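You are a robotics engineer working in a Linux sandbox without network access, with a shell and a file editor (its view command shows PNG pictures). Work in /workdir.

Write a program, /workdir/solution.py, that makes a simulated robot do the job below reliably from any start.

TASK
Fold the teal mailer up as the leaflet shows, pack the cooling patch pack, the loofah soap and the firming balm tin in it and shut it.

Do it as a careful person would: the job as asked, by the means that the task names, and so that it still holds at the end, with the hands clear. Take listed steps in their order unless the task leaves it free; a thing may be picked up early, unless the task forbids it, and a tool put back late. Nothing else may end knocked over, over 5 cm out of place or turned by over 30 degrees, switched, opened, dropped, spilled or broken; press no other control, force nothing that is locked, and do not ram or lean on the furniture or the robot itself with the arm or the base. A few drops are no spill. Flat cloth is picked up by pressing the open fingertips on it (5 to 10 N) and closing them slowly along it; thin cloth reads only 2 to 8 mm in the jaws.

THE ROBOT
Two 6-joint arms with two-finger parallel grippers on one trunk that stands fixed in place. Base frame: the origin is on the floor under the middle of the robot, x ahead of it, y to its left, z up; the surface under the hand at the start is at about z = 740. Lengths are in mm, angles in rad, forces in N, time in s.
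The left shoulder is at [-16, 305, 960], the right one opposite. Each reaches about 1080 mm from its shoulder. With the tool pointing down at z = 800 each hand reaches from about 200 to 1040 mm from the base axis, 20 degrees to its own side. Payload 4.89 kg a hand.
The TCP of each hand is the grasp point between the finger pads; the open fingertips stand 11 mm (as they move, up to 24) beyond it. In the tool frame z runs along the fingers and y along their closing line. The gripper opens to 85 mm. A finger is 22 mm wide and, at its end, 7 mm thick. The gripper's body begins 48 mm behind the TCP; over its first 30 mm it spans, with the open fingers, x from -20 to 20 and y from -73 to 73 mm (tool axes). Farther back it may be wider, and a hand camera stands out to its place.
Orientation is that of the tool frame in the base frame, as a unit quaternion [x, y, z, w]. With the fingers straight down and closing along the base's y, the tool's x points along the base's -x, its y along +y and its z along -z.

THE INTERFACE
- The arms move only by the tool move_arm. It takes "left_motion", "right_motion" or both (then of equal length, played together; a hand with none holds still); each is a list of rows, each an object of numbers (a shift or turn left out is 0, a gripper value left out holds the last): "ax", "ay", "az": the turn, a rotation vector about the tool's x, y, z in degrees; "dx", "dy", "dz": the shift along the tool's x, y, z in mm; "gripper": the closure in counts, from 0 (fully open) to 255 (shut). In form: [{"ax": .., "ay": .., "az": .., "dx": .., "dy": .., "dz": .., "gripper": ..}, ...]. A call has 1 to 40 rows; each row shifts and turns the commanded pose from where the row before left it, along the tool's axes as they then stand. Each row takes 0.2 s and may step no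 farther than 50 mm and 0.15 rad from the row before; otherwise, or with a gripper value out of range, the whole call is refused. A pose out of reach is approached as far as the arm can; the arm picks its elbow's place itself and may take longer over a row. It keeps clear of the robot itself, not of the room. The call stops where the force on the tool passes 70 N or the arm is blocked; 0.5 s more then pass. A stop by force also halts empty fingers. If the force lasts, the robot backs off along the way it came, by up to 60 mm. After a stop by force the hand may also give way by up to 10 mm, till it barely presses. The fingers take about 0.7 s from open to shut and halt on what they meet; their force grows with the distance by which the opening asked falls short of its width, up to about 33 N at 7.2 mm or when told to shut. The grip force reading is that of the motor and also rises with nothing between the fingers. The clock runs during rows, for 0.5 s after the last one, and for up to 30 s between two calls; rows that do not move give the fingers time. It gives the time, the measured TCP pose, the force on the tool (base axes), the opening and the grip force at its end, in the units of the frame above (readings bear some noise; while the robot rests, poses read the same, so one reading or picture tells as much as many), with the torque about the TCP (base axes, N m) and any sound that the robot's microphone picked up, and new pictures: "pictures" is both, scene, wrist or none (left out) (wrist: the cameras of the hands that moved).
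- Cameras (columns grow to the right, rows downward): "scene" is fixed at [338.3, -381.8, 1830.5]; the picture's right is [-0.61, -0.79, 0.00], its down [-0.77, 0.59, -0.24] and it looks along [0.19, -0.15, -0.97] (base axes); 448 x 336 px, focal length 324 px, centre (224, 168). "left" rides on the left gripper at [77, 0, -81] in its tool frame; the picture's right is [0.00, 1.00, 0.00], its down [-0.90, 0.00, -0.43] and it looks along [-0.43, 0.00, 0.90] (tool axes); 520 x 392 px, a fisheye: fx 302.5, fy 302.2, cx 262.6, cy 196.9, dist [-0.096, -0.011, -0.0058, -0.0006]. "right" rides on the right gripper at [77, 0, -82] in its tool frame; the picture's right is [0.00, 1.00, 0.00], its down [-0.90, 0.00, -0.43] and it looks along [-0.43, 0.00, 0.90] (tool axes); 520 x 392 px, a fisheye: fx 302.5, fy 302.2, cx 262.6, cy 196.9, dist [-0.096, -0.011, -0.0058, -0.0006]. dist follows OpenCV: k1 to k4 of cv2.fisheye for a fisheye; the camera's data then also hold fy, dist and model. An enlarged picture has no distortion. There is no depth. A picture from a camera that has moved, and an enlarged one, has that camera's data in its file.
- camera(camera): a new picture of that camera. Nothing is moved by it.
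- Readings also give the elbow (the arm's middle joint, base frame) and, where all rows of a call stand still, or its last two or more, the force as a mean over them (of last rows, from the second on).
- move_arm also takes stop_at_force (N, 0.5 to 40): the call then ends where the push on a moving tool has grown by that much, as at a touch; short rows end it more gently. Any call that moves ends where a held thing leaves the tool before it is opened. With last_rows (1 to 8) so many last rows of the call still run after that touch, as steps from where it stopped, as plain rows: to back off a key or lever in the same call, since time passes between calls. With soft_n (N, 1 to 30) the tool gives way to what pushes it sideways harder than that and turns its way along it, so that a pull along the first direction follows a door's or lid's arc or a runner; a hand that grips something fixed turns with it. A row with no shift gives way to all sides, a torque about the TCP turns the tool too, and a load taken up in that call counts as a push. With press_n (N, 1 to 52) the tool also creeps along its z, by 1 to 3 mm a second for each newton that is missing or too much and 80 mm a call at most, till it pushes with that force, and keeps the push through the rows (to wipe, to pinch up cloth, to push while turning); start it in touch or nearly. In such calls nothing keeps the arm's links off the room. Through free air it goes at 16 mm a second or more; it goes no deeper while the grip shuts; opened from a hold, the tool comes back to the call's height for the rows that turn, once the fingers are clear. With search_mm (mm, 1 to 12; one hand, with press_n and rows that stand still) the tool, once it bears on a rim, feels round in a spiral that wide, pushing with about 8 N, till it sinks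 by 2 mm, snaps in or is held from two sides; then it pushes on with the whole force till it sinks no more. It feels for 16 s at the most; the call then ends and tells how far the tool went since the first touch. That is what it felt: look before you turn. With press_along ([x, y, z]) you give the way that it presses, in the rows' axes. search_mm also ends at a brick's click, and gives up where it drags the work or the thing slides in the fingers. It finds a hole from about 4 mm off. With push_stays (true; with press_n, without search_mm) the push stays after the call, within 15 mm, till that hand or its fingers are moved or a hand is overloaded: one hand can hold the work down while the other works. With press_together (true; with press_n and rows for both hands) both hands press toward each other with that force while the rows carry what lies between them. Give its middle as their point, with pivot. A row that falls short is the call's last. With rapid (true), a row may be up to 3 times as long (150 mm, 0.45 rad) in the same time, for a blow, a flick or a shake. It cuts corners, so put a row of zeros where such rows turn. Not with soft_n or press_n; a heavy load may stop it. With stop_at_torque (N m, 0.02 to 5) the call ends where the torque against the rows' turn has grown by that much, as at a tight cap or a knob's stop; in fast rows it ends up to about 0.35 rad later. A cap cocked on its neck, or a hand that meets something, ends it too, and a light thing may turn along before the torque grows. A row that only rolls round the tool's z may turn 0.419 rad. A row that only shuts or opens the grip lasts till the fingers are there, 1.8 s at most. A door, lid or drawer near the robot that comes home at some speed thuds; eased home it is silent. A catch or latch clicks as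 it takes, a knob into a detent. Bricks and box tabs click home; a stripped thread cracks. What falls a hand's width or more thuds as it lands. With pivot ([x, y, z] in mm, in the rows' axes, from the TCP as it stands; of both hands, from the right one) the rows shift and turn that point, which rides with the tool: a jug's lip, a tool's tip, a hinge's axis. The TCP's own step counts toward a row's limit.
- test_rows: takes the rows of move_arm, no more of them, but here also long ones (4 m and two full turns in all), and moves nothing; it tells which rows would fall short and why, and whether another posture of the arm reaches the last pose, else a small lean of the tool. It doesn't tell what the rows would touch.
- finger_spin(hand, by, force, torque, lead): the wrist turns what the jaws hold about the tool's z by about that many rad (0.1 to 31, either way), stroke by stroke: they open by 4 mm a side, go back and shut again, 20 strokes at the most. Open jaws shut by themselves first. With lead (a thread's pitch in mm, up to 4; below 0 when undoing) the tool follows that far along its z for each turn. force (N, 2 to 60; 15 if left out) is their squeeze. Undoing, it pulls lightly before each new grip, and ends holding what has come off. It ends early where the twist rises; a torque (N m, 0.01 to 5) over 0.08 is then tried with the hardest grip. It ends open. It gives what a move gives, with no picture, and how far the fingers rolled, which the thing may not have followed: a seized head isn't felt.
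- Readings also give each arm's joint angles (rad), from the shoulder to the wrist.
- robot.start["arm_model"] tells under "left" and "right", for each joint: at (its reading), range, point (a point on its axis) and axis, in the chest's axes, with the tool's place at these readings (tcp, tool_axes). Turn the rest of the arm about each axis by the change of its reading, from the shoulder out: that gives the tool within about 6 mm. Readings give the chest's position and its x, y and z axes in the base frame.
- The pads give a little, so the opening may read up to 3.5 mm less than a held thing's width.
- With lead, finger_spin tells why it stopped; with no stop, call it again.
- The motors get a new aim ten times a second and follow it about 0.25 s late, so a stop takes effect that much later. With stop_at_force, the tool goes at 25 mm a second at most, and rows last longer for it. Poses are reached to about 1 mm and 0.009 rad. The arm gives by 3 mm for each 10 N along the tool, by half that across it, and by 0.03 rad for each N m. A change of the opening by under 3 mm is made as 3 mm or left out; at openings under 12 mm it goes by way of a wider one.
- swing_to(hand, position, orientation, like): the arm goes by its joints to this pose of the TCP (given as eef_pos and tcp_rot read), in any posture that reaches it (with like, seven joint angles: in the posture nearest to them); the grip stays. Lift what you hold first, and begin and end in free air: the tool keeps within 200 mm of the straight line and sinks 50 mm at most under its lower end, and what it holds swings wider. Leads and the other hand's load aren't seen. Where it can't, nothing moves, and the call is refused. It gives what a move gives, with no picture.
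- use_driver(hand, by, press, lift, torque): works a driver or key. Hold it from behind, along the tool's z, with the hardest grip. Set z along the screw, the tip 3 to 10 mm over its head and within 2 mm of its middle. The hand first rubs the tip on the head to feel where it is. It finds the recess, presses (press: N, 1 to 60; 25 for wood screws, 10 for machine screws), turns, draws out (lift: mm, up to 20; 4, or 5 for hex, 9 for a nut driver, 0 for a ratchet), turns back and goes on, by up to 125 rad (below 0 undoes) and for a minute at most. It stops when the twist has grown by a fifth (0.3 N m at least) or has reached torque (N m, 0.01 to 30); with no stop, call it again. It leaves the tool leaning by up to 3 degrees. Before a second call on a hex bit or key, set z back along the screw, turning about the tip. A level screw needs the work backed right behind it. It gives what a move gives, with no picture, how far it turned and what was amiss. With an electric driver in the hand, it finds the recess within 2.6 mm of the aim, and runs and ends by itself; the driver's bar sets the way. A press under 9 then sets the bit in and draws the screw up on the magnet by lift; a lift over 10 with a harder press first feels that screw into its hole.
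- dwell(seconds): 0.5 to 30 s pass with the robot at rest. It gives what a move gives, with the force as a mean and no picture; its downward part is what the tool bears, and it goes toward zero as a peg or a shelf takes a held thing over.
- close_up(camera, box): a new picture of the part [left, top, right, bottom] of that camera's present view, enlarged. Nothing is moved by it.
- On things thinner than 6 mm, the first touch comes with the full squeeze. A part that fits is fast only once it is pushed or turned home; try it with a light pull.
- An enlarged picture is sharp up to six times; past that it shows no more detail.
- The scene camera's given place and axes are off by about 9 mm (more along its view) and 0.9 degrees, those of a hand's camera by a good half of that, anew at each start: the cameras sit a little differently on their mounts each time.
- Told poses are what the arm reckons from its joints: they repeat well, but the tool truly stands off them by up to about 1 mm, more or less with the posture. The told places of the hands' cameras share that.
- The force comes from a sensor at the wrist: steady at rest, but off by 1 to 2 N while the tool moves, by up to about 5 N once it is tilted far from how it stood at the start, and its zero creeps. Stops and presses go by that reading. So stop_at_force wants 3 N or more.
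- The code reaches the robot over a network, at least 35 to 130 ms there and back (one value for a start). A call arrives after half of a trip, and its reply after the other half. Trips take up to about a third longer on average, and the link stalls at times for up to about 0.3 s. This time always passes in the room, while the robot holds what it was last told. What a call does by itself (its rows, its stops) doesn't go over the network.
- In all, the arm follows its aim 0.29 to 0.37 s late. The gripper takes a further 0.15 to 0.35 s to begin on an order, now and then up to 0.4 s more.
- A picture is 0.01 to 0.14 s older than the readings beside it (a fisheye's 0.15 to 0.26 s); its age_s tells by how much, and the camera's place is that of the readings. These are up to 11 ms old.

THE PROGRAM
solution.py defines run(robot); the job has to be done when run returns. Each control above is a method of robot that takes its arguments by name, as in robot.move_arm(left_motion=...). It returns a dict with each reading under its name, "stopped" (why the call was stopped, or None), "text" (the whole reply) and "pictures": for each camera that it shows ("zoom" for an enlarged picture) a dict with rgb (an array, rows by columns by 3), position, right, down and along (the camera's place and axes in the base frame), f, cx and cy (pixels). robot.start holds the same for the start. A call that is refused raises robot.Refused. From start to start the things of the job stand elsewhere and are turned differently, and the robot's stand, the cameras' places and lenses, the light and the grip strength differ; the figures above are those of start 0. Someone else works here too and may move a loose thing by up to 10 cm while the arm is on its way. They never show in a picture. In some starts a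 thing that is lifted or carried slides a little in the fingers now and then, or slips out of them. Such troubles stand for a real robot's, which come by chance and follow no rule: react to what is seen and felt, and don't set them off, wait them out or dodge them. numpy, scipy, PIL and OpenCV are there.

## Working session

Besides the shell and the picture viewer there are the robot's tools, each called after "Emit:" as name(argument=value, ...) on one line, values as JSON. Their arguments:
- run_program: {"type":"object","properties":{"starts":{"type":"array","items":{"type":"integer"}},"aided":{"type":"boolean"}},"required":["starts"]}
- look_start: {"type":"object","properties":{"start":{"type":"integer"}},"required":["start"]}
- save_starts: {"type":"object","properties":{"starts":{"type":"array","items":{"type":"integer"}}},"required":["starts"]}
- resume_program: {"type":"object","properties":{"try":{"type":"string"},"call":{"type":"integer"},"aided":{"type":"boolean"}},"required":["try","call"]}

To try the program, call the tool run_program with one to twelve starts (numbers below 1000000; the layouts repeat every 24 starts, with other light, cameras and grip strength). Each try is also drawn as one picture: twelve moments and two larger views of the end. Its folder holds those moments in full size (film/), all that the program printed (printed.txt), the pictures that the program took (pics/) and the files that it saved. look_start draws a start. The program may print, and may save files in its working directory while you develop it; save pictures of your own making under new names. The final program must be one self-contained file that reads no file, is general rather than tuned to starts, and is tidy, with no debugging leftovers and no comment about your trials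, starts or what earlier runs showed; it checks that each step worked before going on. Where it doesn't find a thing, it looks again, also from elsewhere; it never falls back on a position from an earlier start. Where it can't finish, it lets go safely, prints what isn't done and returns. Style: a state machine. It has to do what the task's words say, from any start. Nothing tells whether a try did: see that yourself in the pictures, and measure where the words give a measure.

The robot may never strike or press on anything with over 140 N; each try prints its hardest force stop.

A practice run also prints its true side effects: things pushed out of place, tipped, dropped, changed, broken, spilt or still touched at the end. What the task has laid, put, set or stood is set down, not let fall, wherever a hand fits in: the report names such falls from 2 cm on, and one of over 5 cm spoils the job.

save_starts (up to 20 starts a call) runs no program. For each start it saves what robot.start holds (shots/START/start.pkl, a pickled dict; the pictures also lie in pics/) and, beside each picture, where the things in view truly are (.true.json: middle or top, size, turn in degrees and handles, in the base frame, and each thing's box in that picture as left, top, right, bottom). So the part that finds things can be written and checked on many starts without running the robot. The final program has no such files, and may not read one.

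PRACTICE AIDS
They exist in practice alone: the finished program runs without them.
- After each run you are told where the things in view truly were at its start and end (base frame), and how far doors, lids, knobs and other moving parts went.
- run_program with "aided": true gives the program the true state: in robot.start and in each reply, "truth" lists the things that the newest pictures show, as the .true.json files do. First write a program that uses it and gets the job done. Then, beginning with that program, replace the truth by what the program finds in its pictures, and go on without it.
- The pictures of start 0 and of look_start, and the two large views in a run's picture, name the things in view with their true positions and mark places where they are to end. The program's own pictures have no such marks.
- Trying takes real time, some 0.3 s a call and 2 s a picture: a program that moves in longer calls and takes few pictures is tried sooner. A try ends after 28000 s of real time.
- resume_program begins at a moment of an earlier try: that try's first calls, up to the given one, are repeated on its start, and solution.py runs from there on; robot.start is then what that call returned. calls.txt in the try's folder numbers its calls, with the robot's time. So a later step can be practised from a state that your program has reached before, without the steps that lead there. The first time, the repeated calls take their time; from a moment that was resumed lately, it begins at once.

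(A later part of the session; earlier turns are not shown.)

Emit:
resume_program(try="051_start2", call=175, aided=true)

```text
start 2: the program ran to its end; ended at 482 s after 27 calls; force stops 0; side effects: none; picture: runs/052_start2/film.png
truly, at the start (base frame, mm): teal mailer middle [591.0, -465.0, 741.0], turned -75.0 degrees; cooling patch pack middle [679.0, -155.0, 749.0], turned -106.0 degrees; teal mailer inside top [595.0, -464.0, 743.0], turned -75.0 degrees; loofah soap middle [515.0, -193.0, 750.0], turned -62.0 degrees; firming balm tin middle [757.0, -728.0, 749.0], turned -37.0 degrees; teal mailer front wall middle [507.0, -487.0, 741.0], turned to 0.0 degrees (shut 90.0, open 0.0); teal mailer right front ear middle [537.0, -598.0, 741.0], turned to -0.0 degrees (shut 90.0, open 0.0); teal mailer left front ear middle [479.0, -376.0, 741.0], turned to -0.0 degrees (shut 90.0, open 0.0); teal mailer right outer wall middle [622.0, -585.0, 741.0], turned to -0.0 degrees (shut 90.0, open 0.0); teal mailer right wall top middle [631.0, -618.0, 741.0], turned to 0.0 degrees (shut 90.0, open 0.0); teal mailer left outer wall middle [559.0, -345.0, 741.0], turned to -0.0 degrees (shut 90.0, open 0.0); teal mailer right inner wall middle [640.0, -650.0, 741.0], turned to 0.0 degrees (shut 90.0, open 0.0); teal mailer left wall top middle [550.0, -313.0, 741.0], turned to 0.0 degrees (shut 90.0, open 0.0); teal mailer back wall middle [675.0, -443.0, 741.0], turned to -0.0 degrees (shut 90.0, open 0.0); teal mailer left inner wall middle [542.0, -280.0, 741.0], turned to 0.0 degrees (shut 90.0, open 0.0); teal mailer right back ear middle [703.0, -554.0, 741.0], turned to 0.0 degrees (shut 90.0, open 0.0)
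truly, at the end (base frame, mm): teal mailer middle [528.0, -128.0, 741.0], turned -91.0 degrees; cooling patch pack middle [488.0, -756.0, 749.0], turned 142.0 degrees; teal mailer inside top [532.0, -128.0, 743.0], turned -91.0 degrees; loofah soap middle [607.0, -847.0, 750.0], turned -38.0 degrees; firming balm tin middle [757.0, -728.0, 749.0], turned -37.0 degrees; teal mailer left front ear middle [496.0, -37.0, 771.0], turned to 89.5 degrees (shut 90.0, open 0.0); teal mailer left inner wall middle [529.0, -41.0, 774.0], turned to 98.3 degrees (shut 90.0, open 0.0); teal mailer left outer wall middle [529.0, -34.0, 772.0], turned to 89.6 degrees (shut 90.0, open 0.0); teal mailer left wall top middle [529.0, -37.0, 803.0], turned to 80.9 degrees (shut 90.0, open 0.0); teal mailer left back ear middle [561.0, -38.0, 771.0], turned to 89.5 degrees (shut 90.0, open 0.0); teal mailer front wall middle [471.0, -127.0, 772.0], turned to 88.9 degrees (shut 90.0, open 0.0); teal mailer right wall top middle [527.0, -218.0, 803.0], turned to 82.1 degrees (shut 90.0, open 0.0); teal mailer left lid wing middle [588.0, -24.0, 858.0], turned to 0.0 degrees (shut 90.0, open 0.0); teal mailer back wall middle [585.0, -128.0, 772.0], turned to 88.9 degrees (shut 90.0, open 0.0); teal mailer right inner wall middle [527.0, -214.0, 773.0], turned to 97.2 degrees (shut 90.0, open 0.0); teal mailer right outer wall middle [527.0, -221.0, 772.0], turned to 89.6 degrees (shut 90.0, open 0.0)
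truly, parts that move: teal mailer front wall turns from 90 (shut) to 0 (open) degrees: 0 at the start, -3.4 to 141.8 on the way, 88.9 at the end; teal mailer right front ear turns from 90 (shut) to 0 (open) degrees: -0 at the start, -14.5 to 140.9 on the way, 89.5 at the end; teal mailer left front ear turns from 90 (shut) to 0 (open) degrees: -0 at the start, -14.5 to 139.7 on the way, 89.5 at the end; teal mailer right outer wall turns from 90 (shut) to 0 (open) degrees: -0 at the start, -0 to 90.4 on the way, 89.6 at the end; teal mailer right wall top turns from 90 (shut) to 0 (open) degrees: 0 at the start, -0.6 to 82.1 on the way, 82.1 at the end; teal mailer left outer wall turns from 90 (shut) to 0 (open) degrees: -0 at the start, -0 to 90.4 on the way, 89.6 at the end; teal mailer right inner wall turns from 90 (shut) to 0 (open) degrees: 0 at the start, 0 to 116 on the way, 97.2 at the end; teal mailer left wall top turns from 90 (shut) to 0 (open) degrees: 0 at the start, 0 to 98.6 on the way, 80.9 at the end
```

```bash
cd /workdir; cut -c1-200 runs/052_start2/log.txt
```

```text
#175 t=433 SIDES
  #178 see at [ 522.4 -127.4] -90.8 n=233 0.84 err [ 0.5 -0.6] 0.2 FW89/88 BW86 LFE84/79 LBE84/78 RFE85/90 RBE84/90 ROW90/90 RWT87/82 RIW90/97
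   #187 STOP stopped in row 14 (left hand): the held thing left the tool; the commanded pose is now the measured one
  #190 rolled l:[-80.2 -14.2  27.4] w29.5 g1 F[ 1.1 -0.6 -0.3] box [-0.5  1.6  1. ] -0 LOW90 LWT98 LIW53 clicks 0
  #192 low l:[-82.4 -11.8  16.8] w26.4 g8 F[ 1.8 -4.3  7.6] box [-0.5  3.6  1. ] -0 LOW89 LWT98 LIW63 clicks 0
  #195 shut l:[-88.7 -10.9  17. ] w19.6 g18 F[ 3.2 -2.7  9.6] box [-3.5  3.5  1. ] -0 LOW89 LWT80 LIW88 clicks 0
  #197 loose l:[-89.2 -10.9  16.4] w12.0 g0 F[ 0.9 -0.9 -1.3] box [0.5 4.6 1. ] -0 LOW90 LWT80 LIW99 clicks 0
   #199 TXT heard: click, click
  #200 shut l:[-89.3 -10.9  16.3] w9.2 g25 F[ 1.  -1.2 -1.5] box [0.5 4.6 2. ] -0 LOW90 LWT81 LIW100 clicks 2
  #202 loose l:[-89.  -10.8  17.7] w12.4 g0 F[ 0.5 -0.2 -1.5] box [0.5 5.6 1. ] -0 LOW90 LWT81 LIW98 clicks 2
cpu 1
```

```bash
cd /workdir && wc -l src/*.py && cat src/f_job.py
```

```text
  239 src/a_motion.py
   91 src/b_card.py
  334 src/c_vision.py
  107 src/d_slide.py
  220 src/e_poses.py
  605 src/f_job.py
   95 src/z_dev.py
 1691 total


# ---------------------------------------------------------------- the job
class State(Enum):
    """The steps in their order: what each is for, and how often it may be entered."""
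    SURVEY = "find the mailer, the table and the goods", 4
    CLEAR = "clear the way for the blank", 9
    SLIDE = "slide the blank to the table's edge", 26
    LIFT_BACK = "lift the back wall", 7
    FRONT_WALL = "fold the front wall up", 4
    BACK_WALL = "fold the back wall up", 4
    DRAG = "move the mailer clear of the table's edge", 5
    EARS = "fold the four ears in", 7
    SIDES = "roll both sides over till they lock", 7
    PACK = "pack the goods", 22
    WINGS = "fold the lid's wings in", 8
    FLAP = "bend the flap", 4
    LID = "shut the lid", 5
    DONE = "", 1


CLEARANCE = 320.0              # from the blank's middle to what must stay out of the way


class Job:
    """Each state first looks, goes on to the next if its work is seen to be done, and else does a piece of it."""

    def __init__(self, robot):
        self.robot, self.arms = robot, Arms(robot)
        self.left, self.right = self.arms.both
        self.mounts = {name: np.zeros(6) for name in ("scene", "left", "right")}
        self.goods = goods()
        self.box = self.table = self.at_edge = self.at_work = None
        self.unsure = []           # creases that were worked on since the last look
        self.inspected = None      # the count of moves at that look
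        self.locked = set()        # sides whose tabs have clicked home
        self.fast = {}             # the angles of the creases that these hold
        self.load = None           # the hand that holds a good, and that good

    def run(self, state=State.SURVEY):
        entries = Counter()
        while state is not State.DONE and entries[state] < state.value[1]:
            entries[state] += 1
            try:
                state = getattr(self, state.name.lower())()
            except (Setback, self.robot.Refused) as why:
                print(f"Setback while trying to {state.value[0]}: {why}")
                self.back_off()
        self.back_off()
        undone = [later.value[0] for later in list(State)[list(State).index(state):-1]]
        print("Not done: " + "; ".join(undone) if undone else "The mailer is folded, packed and shut.")

    def back_off(self):
        """Sets down what is held, lets go and raises both hands."""
        for hand in self.arms.both:
            hand.sync()
            for step in (self.unload, self.withdraw):
                try:
                    step(hand)
                except (Setback, self.robot.Refused):
                    hand.sync()

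    def unload(self, hand):
        if self.load and self.load[0] is hand:
            good, self.load = self.load[1], None
            good.place = Frame((*hand.tip[:2], TABLE_Z), good.place.yaw)
            if self.holds(hand):
                hand.touch((TABLE_Z - hand.tip[2]) * UP)

    def withdraw(self, hand):
        if hand.tip[2] < TABLE_Z + 240:
            hand.set_grip(min(OPEN, hand.read("grip_width") + 20))
            hand.move([drawn_back((hand.tip, hand.rot), 70)], step=20)
            hand.shift((TABLE_Z + 260 - hand.tip[2]) * UP)

    # -------- looking
    def view(self, name):
        return View(name, self.arms.note(self.robot.camera(camera=name))["pictures"][name], self.mounts[name])

    def look(self, paths):
        """The views of these hands' cameras, once they have come to rest at the ends of their paths."""
        self.arms.move({hand: path + path[-1:] * 2 for hand, path in paths.items()})
        return [self.view(hand.name) for hand in paths]

    def make_way(self, hand):
        """Sends the other hand out of this one's way."""
        other = self.arms.on(-hand.side)
        if np.linalg.norm(other.tip - at_rest(other)[0]) > 20:
            other.move([at_rest(other)])

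    def sight(self, hand, target, distance, swung=0.0):
        pose = easy_sighting(hand, target, distance, swung)
        return self.look({hand: [pose]}) if pose else []

    def accept(self, box):
        if box.agreeing < 40 or box.agreement < 0.6:
            raise Setback("the mailer doesn't look as it should")
        self.box = box

    def see_blank(self, views, mounts=False):
        rough = views and (find_blank(views) or find_blank(views + [self.view("scene")]))
        if not rough:
            self.box = find_blank([self.view("scene")]) or self.box
            raise Setback("the blank isn't where it was")
        self.accept(rough.fitted(views, {}, mounts=mounts))

    def calibrate(self, hand):
        """Finds how the hand's camera truly sits, from views of the flat blank from three sides."""
        self.make_way(hand)
        views = [view for swung in (-50, 50, 0) for view in self.sight(hand, self.box.point(0, 55, 0), 330, swung)]
        self.see_blank(views, mounts=True)
        self.mounts[hand.name] = views[0].mount
        return views

    def recognise(self, views):
        """Follows the mailer's place and creases into these views."""
        doubts = {name: 12.0 if name in self.unsure else 4.0 if self.box.angles.get(name, 0) > 15 else 1.5
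                  for name in CREASES if name not in self.fast}
        box = self.box.fitted(views, doubts)
        if box.agreement < 0.75 or box.agreeing < 80:
            box = max(box, self.box.searched(views).fitted(views, doubts), key=lambda fit: fit.agreeing)
        for name in self.unsure:
            other = box.scanned(views, name)
            if abs(other.angles[name] - box.angles[name]) > 8:
                box = other.fitted(views, doubts)
        self.accept(box)
        self.unsure = []

    def inspect(self):
        """The mailer as both hands see it from their perches."""
        if self.inspected != self.arms.moves:
            self.recognise(self.look({hand: [perch(self.box, hand)] for hand in self.arms.both}))
            self.inspected = self.arms.moves
        return self.box

    def expect(self, angles):
        self.box, self.unsure = self.box.bent(angles), self.unsure + list(angles)

    def spot(self, good, views):
        """Takes a good's place from the view that is nearest to it."""
        seen = [(np.linalg.norm(view.position - place.origin), place) for view in views
                if (place := good.spotted(view, self.table))]
        if seen:
            good.place = min(seen, key=lambda sighted: sighted[0])[1]
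        return bool(seen)

    def search_for(self, good):
        """Looks along the table till the good is seen."""
< truncated lines 212-375 >
...drawn_back(behind_lid(box, 42), 70), beside(box, -1)])
        right.unpin()
        return State.LIFT_BACK

    def front_wall(self):
        box, left, right = self.inspect(), self.left, self.right
        if box.angles["front wall"] > 68:
            return State.BACK_WALL
        if self.table.local(box.origin)[1] > OVERHANG_DEPTH + 22:
            raise Setback("the front wall no longer sticks out over the table's edge")
        now = box.angles["front wall"]
        self.expect({"front wall": 82})
        outside = shifted(under_front(box, max(now - 10, 0)), box, (0, -13, 0))
        left.move([shifted(outside, box, 100 * UP)], SHUT)
        right.pin(behind_front(box), 45)
        left.move([outside], step=25)
        left.move([under_front(box, a) for a in span(max(now - 10, 0) - 6, 144, 6)], step=8)
        self.arms.wait(7)
        left.move([under_front(box, a) for a in span(144, 66, 8)] + [(box.point(-32, -120, 100), None)], step=12)
        right.unpin()
        return State.FRONT_WALL

    def back_wall(self):
        """Bent well past upright, first by the flap and then by the wall itself, it springs back to nearly upright."""
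        box, left, right = self.inspect(), self.left, self.right
        now = box.angles["back wall"]
        if now > 76:
            return State.DRAG
        self.expect({"back wall": 82})
        left.move([beside(box, -1), box.pose((-220, 120, 200), tool(-35))], SHUT)
        right.pin(on_side(box, 1, 165), 35)
        if now < 66:
            left.move([drawn_back(behind_lid(box, now - 15), 70)])
            left.move([behind_lid(box, a) for a in (*span(now - 22, 135, 7), *span(135, 58, 8))], step=25)
        outside = shifted(behind_wall(box, 68), box, (0, 65, 0))
        left.move([shifted(outside, box, (-80, 0, 40)), outside, behind_wall(box, 68)], step=30)
        left.move([behind_wall(box, a) for a in span(68, 130, 8)] + [behind_wall(box, 149, 40.5)], step=7)
        self.arms.wait(8)
        left.move([behind_wall(box, a) for a in span(140, 76, 12)] + [outside], step=20)
        left.move([shifted(outside, box, (-180, 0, 110)), beside(box, -1)])
        right.unpin()
        return State.BACK_WALL

    def drag(self):
        box, goal, hand = self.inspect(), self.at_work, self.right
        turned, wall = wrap(goal.yaw - box.yaw), box.angles["front wall"]
        if np.linalg.norm(goal.origin - box.origin) < 18 and abs(turned) < 5:
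            return State.EARS
        self.left.move([beside(box, -1)])
        grip = on_front_wall(box, 1, wall, 0, 0)
        hand.move([drawn_back(grip, 80)], 45)
        hand.move([grip], step=25)
        hand.set_grip(SHUT)
        if hand.read("grip_width") < 1.2:
            raise Setback("the front wall isn't in the jaws")
        way = [Frame(box.origin + t * (goal.origin - box.origin), box.yaw + t * turned) for t in span(0, 1, 0.25)]
        self.arms.move({hand: [on_front_wall(frame, 1, wall, 0, 0, lift=1) for frame in way]}, step=15, angle=4)
        self.box = Mailer(goal.origin, goal.yaw, box.angles)
        hand.set_grip(35)
        hand.move([drawn_back((hand.tip, hand.rot), 80)])
        return State.DRAG

    def ears(self):
        box = self.inspect()
        for name, side in SIDES.items():
            ends = {f"{name} {end} ear": y for end, y in (("front", -1), ("back", 1))
                    if box.angles[f"{name} {end} ear"] < 55}
            if ends:
                break
        else:
            return State.SIDES
        worker, holder = self.arms.on(side), self.arms.on(-side)
        worker.move([beside(box, side)], SHUT)
        holder.pin(on_side(box, -side), 25)
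        for ear, end in ends.items():
            self.expect({ear: 78})
            first = on_ear(box, side, end, 0, 16)
            worker.move([drawn_back(first, 110), first])
            worker.move([on_ear(box, side, end, a) for a in span(-10, 142, 10)], step=10)
            self.arms.wait(4)
            worker.move([on_ear(box, side, end, a) for a in span(142, 60, 16)]
                        + [drawn_back(on_ear(box, side, end, 60), 110)], step=25)
        holder.unpin()
        return State.EARS

    def sides(self):
        box = self.inspect()
        self.locked = {name for name in self.locked if box.angles[f"{name} outer wall"] > 70}
        name = next((name for name in ("right", "left") if name not in self.locked), None)
        if name is None:
            self.fast = {crease: 89.5 for crease in CREASES if "wall" in crease or "ear" in crease}
            self.box = box.bent(self.fast)
            return State.PACK
        side = SIDES[name]
        worker, holder = self.arms.on(side), self.arms.on(-side)
        self.expect({f"{name} outer wall": 90, f"{name} wall top": 90, f"{name} inner wall": 90})
        self.box = self.box.bent({"front wall": 88, "back wall": 88, f"{name} front ear": 90, f"{name} back ear": 90})
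        self.roll_over(box, side, worker, holder)
        if not self.locked:
            self.square_back(box, holder)
        if self.lock(box, side, worker, holder):
            self.locked.add(name)
        worker.set_grip(30)
        worker.move([drawn_back((worker.tip, worker.rot), 110)])
        return State.SIDES

    def roll_over(self, box, side, worker, holder):
        """One hand lifts the mailer by its front wall; the other gets under a side, raises it and bends it in."""
        wall, under = box.angles["front wall"], under_side(box, side, 8)
        outside, grip = shifted(under, box, (45 * side, 0, 0)), on_front_wall(box, -side, wall)
        self.arms.move({holder: [drawn_back(grip, 90)], worker: [beside(box, side), shifted(outside, box, 70 * UP), outside]},
                       {holder: 45, worker: SHUT})
        holder.move([grip], step=25)
        holder.set_grip(SHUT)
        if holder.read("grip_width") < 1.2:
            raise Setback("the front wall isn't in the jaws")
        holder.move([on_front_wall(box, -side, wall, lean=32, lift=25)], step=10, carrying=True)
        worker.move([under], step=15)
        holder.move([on_front_wall(box, -side, 88, lift=lift) for lift in (10, -4)], step=12, carrying=True)
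        worker.move([under_side(box, side, a) for a in span(8, 100, 7)]
                    + [over_side(box, side, a) for a in span(15, 55, 10)], step=15)
        worker.move([astride_side(box, side, *at) for at in ((56, 84, 0), (50, 82, 66))], step=4)
        worker.move([astride_side(box, side, *at) for at in ((46, 56, 66), (46, 42, 56), (48, 33, 48), (66, 28, 30))],
                    step=5)
        holder.set_grip(35)
        holder.move([drawn_back((holder.tip, holder.rot), 100)])

    def square_back(self, box, hand):
        """Pushes the flap forward: a back wall that leans out holds its ear up into the side's top."""
        behind = HALF_DEPTH + 205 / np.tan(np.radians(box.angles["back wall"] - 5)) + 26
        hand.move([shifted(at_flap(box, hand.side, 0, 265), box, (120 * hand.side, 0, 0)),
                   at_flap(box, hand.side, behind, 265), at_flap(box, hand.side, behind, 205)], SHUT)
        hand.move([at_flap(box, hand.side, 43, 205)], step=8)
        hand.move([at_flap(box, hand.side, y, z) for y, z in ((100, 215), (100, 265), (10, 265))])

    def lock(self, box, side, worker, holder):
        """Pinches the side's walls together and presses on its top till both tabs click into their slots."""
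        def pinch():
            worker.set_grip(SHUT, rows=8)
            width = worker.read("grip_width")
            worker.set_grip(12.5, rows=7)
            return width

        self.arms.clicks, pressed = 0, False
        worker.move([astride_side(box, side, 84, 24, 12.5)], step=3)
        holder.move([shifted(pressing_top(box, side, 150), box, (-45 * side, -12, 0)), pressing_top(box, side, 85)], SHUT)
        for z in (54, 51, 48, 45, 45, 42):
            if pinch() < 16 or self.arms.clicks:
                holder.move([pressing_top(box, side, 72), pressing_top(box, side, z)], step=3)
                pinch()
                holder.move([pressing_top(box, side, 80)], step=8)
                pressed = True
            if pressed and self.arms.clicks >= 2:
                break
        holder.move([shifted(pressing_top(box, side, 115), box, (-25 * side, -12, 0)),
                     box.pose((-100 * side, -25, 170), tool(-30 * side))])
        return self.arms.clicks >= 2

    # -------- the states: packing
    def look_inside(self, hand):
        """Finds the box and what lies in it, from above."""
        self.make_way(hand)
        view, = self.look({hand: [over_box(self.box)]})
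        self.recognise([view])
        for good in self.goods:
            place = good.fitted(view, self.box.origin, TABLE_Z + CARD, reach=70)
            good.inside = bool(place) and self.within(place.origin)
            if good.inside:
                good.place = place

    def within(self, point):
        return (np.abs(self.box.local(point)[:2]) < (SIDE_X, HALF_DEPTH)).all()

    def pack(self):
        hand = min(self.arms.both, key=lambda hand: np.linalg.norm(hand.tip - self.box.origin) - hand.side * 20)
        self.look_inside(hand)
        for good in self.goods:
            if not good.inside:
                self.put_in(good, hand)
                return State.PACK
            if good.end and good.nudges < 4 and self.box.local(good.place.origin)[0] / good.end < 0.96:
                self.nudge(good, hand)
                return State.PACK
        return State.WINGS

    def berth(self, good):
        """The last good goes into the middle of the gap between the others, with room for a finger by the pack."""
        if good.end:
            return good.berth
        tin, pack = (self.box.local(other.place.origin)[0] for other in self.goods[:2])
        return np.clip((pack + tin) / 2 + 6, -18, 18), good.berth[1]

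    def put_in(self, good, looker):
        if self.within(good.place.origin):
            self.search_for(good)
        box, (x, y) = self.box, self.berth(good)
        here = box.local(good.place.origin)
        side = 1 if here[0] > 0 else -1
        hand = max(self.arms.both, key=lambda hand: min(grasp_of(good, hand)[2], 10) + (hand.side == side))
        looker.move([beside(box, side if hand is looker else looker.side)])
        if grasp_of(good, hand)[1] > good.leans[1]:
            return self.park(good)
        self.make_way(hand)
        lean, height = self.fetch(hand, good)
        rot, floor = tool(0, -lean), height + CARD
        round_lid = [(side * max(abs(here[0]), 230), here[1], height + 32)] if here[1] > -40 else []
        way = round_lid + [(175 * side, -30, floor + 75), (x, y / 3, floor + 75)]
        hand.move([box.pose(point, rot) for point in way], step=30, carrying=True)
        good.place = Frame(box.point(x, y, 0), box.yaw + 90)
        hand.move([box.pose((x, y / 3, floor + 45), rot), box.pose((x, y, floor + 27), rot)], step=12, carrying=True)
        if not self.set_down(hand, good, box.pose((x, y, floor), rot), 4):
            hand.move([box.pose((x, y / 3, floor + 75), rot), box.pose((175 * side, -30, floor + 75), rot),
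                       box.pose((230 * side, 0, floor + 32), rot)], step=20, carrying=True)
            raise Setback(f"the {good.name} met something in the box")

    def nudge(self, good, hand):
        """Pushes a good along the floor of the box to its end."""
        good.nudges += 1
        x, y, _ = self.box.local(good.place.origin)
        way, rot = np.sign(good.end), tool(0, -good.leans[0])
        behind = way * (good.width / 2 + TIP_HALF[1])
        start = x - behind - 6 * way
        hand.move([self.box.pose((start, y / 3, 85), rot)], SHUT)
        hand.move([self.box.pose((start, y, 30), rot)], step=20)
        if not hand.touch(-18 * UP, step=4):
            hand.move([self.box.pose((good.end - behind + back * way, y, 12), rot) for back in (1, -3)], step=6)
        hand.move([self.box.pose((self.box.local(hand.tip)[0], y / 3, 90), rot)])

    # -------- the states: shutting
    def wings(self):
        box = self.inspect()
        name = next((name for name in ("right", "left") if box.angles[f"{name} wing"] < 83), None)
        if name is None:
            return State.FLAP
        side, now = SIDES[name], box.angles[f"{name} wing"]
        worker, holder = self.arms.on(side), self.arms.on(-side)
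        self.expect({f"{name} wing": 89})
        first, last = on_wing(box, side, 0, 18), 165 if now < 60 else 173
        worker.move([beside(box, side)], SHUT)
        holder.pin(on_wall_top(box, -side), 30)
        worker.move([drawn_back(first, 90), first])
        worker.move([on_wing(box, side, a) for a in span(-10, last, 10)], step=10)
        self.arms.wait(4)
        worker.move([on_wing(box, side, a) for a in span(last, 70, 16)] + [drawn_back(on_wing(box, side, 70), 110)],
                    step=25)
        holder.unpin()
        return State.WINGS

    def flap(self):
        """Bent only so far that it still presses on the front wall: that is what holds the lid shut."""
        box, left = self.inspect(), self.left
        if box.angles["flap"] > 25:
            return State.LID
        self.expect({"flap": 44})
        self.right.pin(on_wall_top(box, 1), 30)
        left.move([box.pose((-130, 10, 260), tool(-10, 0, -90)), on_flap(box, 0, 0, 85)], 45)
        left.move([on_flap(box, 0, 0, 14)], step=25)
        left.set_grip(SHUT)
        left.move([on_flap(box, -18 * t, 90 * t, 14) for t in span(0, 1, 0.07)], step=15)
        self.arms.wait(3)
        left.move([on_flap(box, -18 * t, 45 + 45 * t, 14) for t in span(1, 0, 0.2)], step=15)
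        left.set_grip(30)
        left.move([on_flap(box, 0, 45, 85)])
        self.right.unpin()
        return State.FLAP

    def lid(self):
        """The open jaws hold the flap bent while they bring it down behind the front wall; one finger ends it."""
        box, left = self.inspect(), self.left
        now = box.angles["lid"] + box.angles["back wall"] - 90
        if now > 86:
            return State.DONE
        self.expect({"lid": 90, "flap": 90})
        self.right.pin(on_wall_top(box, 1), 30)
        if now < 60:
            above = astride_flap(box, now, 25, now / 3, 38, 25)
            left.move([(above[0] + 45 * UP, *above[1:]), above])
            left.move([astride_flap(box, now, a, now / 3, 38, np.interp(a, (25, 90, 105), (25, 8, 0)))
                       for a in span(25, 105, 8)], step=8)
            way = [astride_flap(box, a, np.interp(a, (0, 50, 66), (105, 112, 108)), a / 3, 35) for a in span(now, 66, 4)]
        else:
            left.move([drawn_back(on_lid(box, 68, 15, 62), 60)], 62)
            way = []
        way += [on_lid(box, 68, 15, 62), on_lid(box, 76, 5, 68), on_lid(box, 90, 0, 68), on_lid(box, 91, 0, 68, 2)]
        left.move(way, step=6, stop_at_force=20)
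        self.arms.wait(3)
        left.set_grip(OPEN)
        left.unpin()
        self.right.unpin()
        return State.LID


def run(robot):
    Job(robot).run()
```

```bash
cd /workdir && cat src/a_motion.py src/b_card.py
```

```text
import re
from collections import Counter
from enum import Enum

import cv2
import numpy as np
from scipy.spatial.transform import Rotation

# ---------------------------------------------------------------- geometry
UP = np.array([0.0, 0.0, 1.0])
TABLE_Z = 740.0
TOOL_DOWN = np.diag([-1.0, 1.0, -1.0])
TIP = 24.0                     # shut fingertips beyond the TCP
TIP_HALF = (11.0, 7.5)         # half sizes of the shut fingertips along the tool's x and y
WRIST = 266.0                  # from the shut fingertips back to the wrist
SHUT, OPEN = 0.0, 85.3


def sin(degrees):
    return np.sin(np.radians(degrees))


def cos(degrees):
    return np.cos(np.radians(degrees))


def wrap(degrees, period=360.0):
    return (degrees + period / 2) % period - period / 2


def turn(axis, degrees):
    return cv2.Rodrigues(np.radians(degrees) * np.asarray(axis, float))[0]


def attitude(lean=(0.0, 0.0), spin=0.0):
    """Tool pointing down, spun about the vertical, its back end then leaned along `lean` (degrees)."""
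    return turn((-lean[1], lean[0], 0.0), 1.0) @ turn(UP, spin) @ TOOL_DOWN


def lean_and_spin(rot):
    """The inverse of attitude, as one vector."""
    back = -rot[:, 2]
    flat = np.hypot(back[0], back[1])
    lean = back[:2] * np.degrees(np.arctan2(flat, back[2])) / max(flat, 1e-9)
    rest = turn((-lean[1], lean[0], 0.0), -1.0) @ rot @ TOOL_DOWN
    return np.array([lean[0], lean[1], np.degrees(np.arctan2(rest[1, 0], rest[0, 0]))])


def span(start, end, step):
    """Values after `start` up to `end`, at most `step` apart."""
    return np.linspace(start, end, max(1, int(np.ceil(abs(end - start) / step))) + 1)[1:]


class Frame:
    """A level frame: its origin in the base frame and the heading of its x axis."""

    def __init__(self, origin, yaw):
        self.origin = np.array(origin, float)
        self.yaw = float(yaw)
        self.rot = turn(UP, yaw)

    def point(self, *p):
        return self.origin + np.asarray(p if len(p) == 3 else p[0], float) @ self.rot.T

    def local(self, p):
        return (np.asarray(p, float) - self.origin) @ self.rot

    def pose(self, p, tool):
        return self.point(p), self.rot @ tool


def tool(lean_x=0.0, lean_y=0.0, spin=0.0):
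    """An attitude in the mailer's frame. At spin 0 the jaws close along x and the camera is in front."""
    return attitude((lean_x, lean_y), spin + 90.0)


def against(point, normal, rot):
    """Where the shut fingertips' middle is when they touch a face at about `point`."""
    normal = np.asarray(normal, float)
    return np.asarray(point, float) + normal * (np.abs(normal @ rot[:, :2]) @ TIP_HALF)


# ---------------------------------------------------------------- arms
class Setback(Exception):
    """A step did not go as it should."""


class Hand:
    """One arm. It keeps the commanded pose of the shut fingertips, from which all rows are reckoned."""

    def __init__(self, arms, name, side):
        self.arms, self.name, self.side = arms, name, side
        self.axis = np.array([60.0, -420.0 * side, 960.0])
        self.width = self.read("grip_width")
        self.sync()

    def read(self, what):
        return self.arms.last[f"{self.name}_{what}"]

    def measured(self):
        rot = Rotation.from_quat(self.read("tcp_rot")).as_matrix()
        return np.array(self.read("eef_pos")) + TIP * rot[:, 2], rot

    def force(self):
        return np.array(self.read("wrist_force"))

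    def sync(self):
        self.tip, self.rot = self.measured()

    def settle_for_less(self):
        """After rows that fell short: goes on from where the hand is, if that is near enough."""
        aim = self.tip
        self.sync()
        if np.linalg.norm(self.tip - aim) > 10:
            raise Setback("a pose is out of reach")

    def joints(self, tip, rot):
        """For a pose: the wrist's middle, the joint before it and the forearm's end, which stands 133 mm to the side."""
        wrist = tip - WRIST * rot[:, 2]
        away = wrist - self.axis
        bearing = np.arctan2(away[1], away[0]) + np.arcsin(min(133.0 / np.hypot(*away[:2]), 1.0))
        ahead = np.array([np.cos(bearing), np.sin(bearing), 0.0])
        tilt = np.arctan2(rot[:, 2] @ ahead, -rot[2, 2])
        joint = wrist - 100.0 * (np.cos(tilt) * ahead + np.sin(tilt) * UP)
        return wrist, joint, joint + 133.0 * np.cross(UP, ahead)

    def ease(self, tip, rot):
        """The margin of a pose, in mm, to the stretched arm, to the arm's own shoulder and to the table."""
        wrist, joint, forearm = self.joints(tip, rot)
        return min(795.0 - np.linalg.norm(forearm - self.axis), np.hypot(*(wrist - self.axis)[:2]) - 320.0,
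                   3 * (joint[2] - TABLE_Z - 75.0))

    def angles(self, tip, rot):
        """Lean and spin of a pose, the spin counted so that the wrist stays within its range."""
        angles, out = lean_and_spin(rot), tip - WRIST * rot[:, 2] - self.axis
        neutral = np.degrees(np.arctan2(out[1], out[0]))
        angles[2] = neutral + wrap(angles[2] - neutral)
        return angles

    def poses(self, path, step, angle):
        """The path's waypoints (tip, attitude or None, perhaps an opening) cut into poses one row apart."""
        tip, rot, width, out = self.tip, self.rot, self.width, []
        for goal, goal_rot, *opening in path:
            a, b = self.angles(tip, rot), self.angles(goal, rot if goal_rot is None else goal_rot)
            wider = opening[0] - width if opening else 0.0
            count = max(np.linalg.norm(goal - tip) / step, np.linalg.norm(b - a) / angle, abs(wider) / step / 1.5)
            for t in span(0, 1, 1 / max(count, 1)):
                between = a + t * (b - a)
                out.append((tip + t * (goal - tip), attitude(between[:2], between[2]), width + t * wider))
            tip, rot, width = out[-1]
        return out

    def rows(self, poses):
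        rows = []
        for tip, rot, width in poses:
            shift = (tip - TIP * rot[:, 2] - self.tip + TIP * self.rot[:, 2]) @ self.rot
            twist = Rotation.from_matrix(self.rot.T @ rot).as_rotvec(degrees=True)
            rows.append(dict(zip(("dx", "dy", "dz", "ax", "ay", "az"), map(float, (*shift, *twist)))))
            rows[-1]["gripper"] = int(np.clip(round(255 * (1 - width / OPEN)), 0, 255))
            self.tip, self.rot, self.width = tip, rot, width
        return rows

    def move(self, path, width=None, **options):
        return self.arms.move({self: path}, {self: width}, **options)

    def shift(self, by, **options):
        return self.move([(self.tip + by, None)], **options)

    def set_grip(self, width, rows=5):
        return self.move([(self.tip, None)] * rows, width)

    def touch(self, by, force=4.0, step=2.0):
        """Moves by at most `by`; tells whether the tool met something on the way."""
        stopped = self.shift(by, step=step, stop_at_force=force)
        self.sync()
        return bool(stopped)

    def pin(self, pose, force):
        """Comes down on a spot with shut fingertips, pushes on it with `force` and keeps the push."""
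        self.move([(pose[0] + 70 * UP, pose[1]), (pose[0] + 6 * UP, None)], SHUT)
        self.sync()
        self.move([(self.tip, None)] * 5, press_n=force, push_stays=True,
                  press_along=[float(v) for v in -UP @ self.rot])
        self.tip[2] = self.measured()[0][2] - 0.3 * self.force()[2]

    def unpin(self, height=80.0):
        self.shift(25 * UP, step=12)
        self.sync()
        self.shift((height - 12) * UP)


class Arms:
    def __init__(self, robot):
        self.robot = robot
        self.last, self.clicks, self.moves = dict(robot.start), 0, 0
        self.left, self.right = Hand(self, "left", -1), Hand(self, "right", 1)
        self.both = (self.left, self.right)

    def on(self, side):
        return self.right if side > 0 else self.left

    def note(self, reply):
        self.last.update(reply)
        self.clicks += reply["text"].count("click")
        return reply

    def move(self, paths, widths=None, step=40.0, angle=7.0, carrying=False, **options):
        """Plays one path for each hand together, the jaws going to `widths` at once.

        Tells whether a touch that was asked for ended it. Any other stop is a setback."""
        for hand, width in (widths or {}).items():
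            hand.width = hand.width if width is None else width
        poses = {hand: hand.poses(path, step, angle) for hand, path in paths.items()}
        count, first = max(map(len, poses.values())), 0
        self.moves += 1
        while first < count:
            motions = {}
            for hand, own in poses.items():
                own = (own + own[-1:] * (count - len(own)))[first:first + 40]
                motions[hand.name + "_motion"] = hand.rows(own)
            reply = self.note(self.robot.move_arm(**motions, **options))
            stopped = reply["stopped"]
            if not stopped and "out of reach" in reply["text"]:
                for hand in paths:
                    hand.settle_for_less()
            if not stopped:
                first += 40
                continue
            for hand in paths:
                hand.sync()
            if "as much as was asked" in stopped:
                return True
            if carrying or "left the tool" not in stopped:
                raise Setback(stopped)
            first += int(re.search(r"row (\d+)", stopped).group(1))
        return False

    def wait(self, seconds):
        self.note(self.robot.dwell(seconds=seconds))


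# ---------------------------------------------------------------- the mailer
# Its frame: origin on the table under the middle of the base, y toward the lid, x to the right.
CARD = 3.0                     # thickness
HINGE_Z = CARD / 2
HALF_DEPTH, WALL = 56.5, 61.0  # from the middle to the front and back creases; height of the walls
SIDE_X, TOP = 93.2, 6.7
EAR_X, WING_X = 90.0, 82.0
LID = 110.0
SIDES = {"left": -1, "right": 1}


def mirrored(half):
    return half + [(-x, y) for x, y in half[::-1] if x]


def cut_panels():
    """name: (the panel it hangs on, a point of its crease, the way it extends from there, its flat outline)."""
    panels = {
        "base": (None, (0, 0), (0, 1), mirrored([(SIDE_X, -56.5), (SIDE_X, 56.5)])),
        "front wall": ("base", (0, -56.5), (0, -1),
                       mirrored([(0, -107.5), (7, -110.4), (10, -117.5), (91, -117.5), (91, -56.5)])),
        "back wall": ("base", (0, 56.5), (0, 1), mirrored([(91, 56.5), (91, 117.5)])),
        "lid": ("back wall", (0, 117.5), (0, 1), mirrored([(83, 117.5), (83, 227.5)])),
        "flap": ("lid", (0, 227.5), (0, 1),
                 mirrored([(77.5, 227.5), (77.5, 262), (75.5, 272), (71, 278), (64, 282.3), (55, 283.5)]))}
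    ear = [(90, 59.8), (138, 59.8), (142.3, 63.5), (142.3, 100), (118, 114), (90, 116)]
    for side, s in SIDES.items():
        own = {
            "front ear": ("front wall", EAR_X, [(x, -y) for x, y in ear]),
            "back ear": ("back wall", EAR_X, ear),
            "wing": ("lid", WING_X, [(82, 120), (96, 124.5), (107.7, 133.5), (122.7, 150), (134.2, 166.8),
                                     (134.2, 203.5), (82, 221)]),
            "outer wall": ("base", SIDE_X, [(SIDE_X, -58.3), (154.3, -58.3), (154.3, 58.3), (SIDE_X, 58.3)]),
            "wall top": (f"{side} outer wall", 154.3, [(154.3, -56), (161, -56), (161, 56), (154.3, 56)]),
            "inner wall": (f"{side} wall top", 161, [(161, -55.5), (220, -51.7), (220, 51.7), (161, 55.5)])}
        for name, (parent, crease, outline) in own.items():
            panels[f"{side} {name}"] = (parent, (s * crease, 0), (s, 0), [(s * x, y) for x, y in outline])
    return panels


PANELS = cut_panels()
CREASES = list(PANELS)[1:]
OUTLINES = {name: np.array(panel[3], float) for name, panel in PANELS.items()}


def folded(angles):
    """Each panel's turn and shift in the mailer's frame, for these crease angles (0 if left out)."""
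    poses = {"base": (np.eye(3), np.zeros(3))}
    for name in CREASES:
        parent, crease, way, _ = PANELS[name]
        (rot, shift), crease = poses[parent], np.array([*crease, HINGE_Z])
        fold = turn((way[1], -way[0], 0), angles.get(name, 0.0))
        poses[name] = rot @ fold, shift + rot @ (crease - fold @ crease)
    return poses


def rim(outline, spacing=7.0):
    """Points along an outline, and the outward normal at each."""
    points, normals = [], []
    outward = np.sign(cv2.contourArea(outline.astype(np.float32), oriented=True))
    for a, b in zip(outline, np.roll(outline, -1, axis=0)):
        length = np.linalg.norm(b - a)
        count = max(1, round(length / spacing))
        points += [a + (b - a) * (k + 0.5) / count for k in range(count)]
        normals += [outward * np.array([b[1] - a[1], a[0] - b[0]]) / length] * count
    return np.array(points), np.array(normals)


def subdivided(outline, spacing=20.0):
    return np.array([a + (b - a) * t for a, b in zip(outline, np.roll(outline, -1, axis=0))
                     for t in span(0, 1, spacing / np.linalg.norm(b - a))])


def at_height(points, z):
    return np.column_stack([points, np.broadcast_to(z, len(points))])


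def flat_blank(cell, size):
    """A picture of the flat blank, its origin in the middle."""
    picture = np.zeros((size, size), np.uint8)
    for outline in OUTLINES.values():
        cv2.fillPoly(picture, [np.round(16 * (outline / cell + size // 2)).astype(np.int32)], 1, shift=4)
    return picture


RIMS = {name: rim(outline) for name, outline in OUTLINES.items()}
RIMS.update({f"{side} outer wall": [part[s * RIMS[f"{side} outer wall"][1][:, 0] < 0.5] for part in RIMS[f"{side} outer wall"]]
             for side, s in SIDES.items()})      # their upper creases are hidden by the walls' tops
FACES = {name: subdivided(outline) for name, outline in OUTLINES.items()}
```

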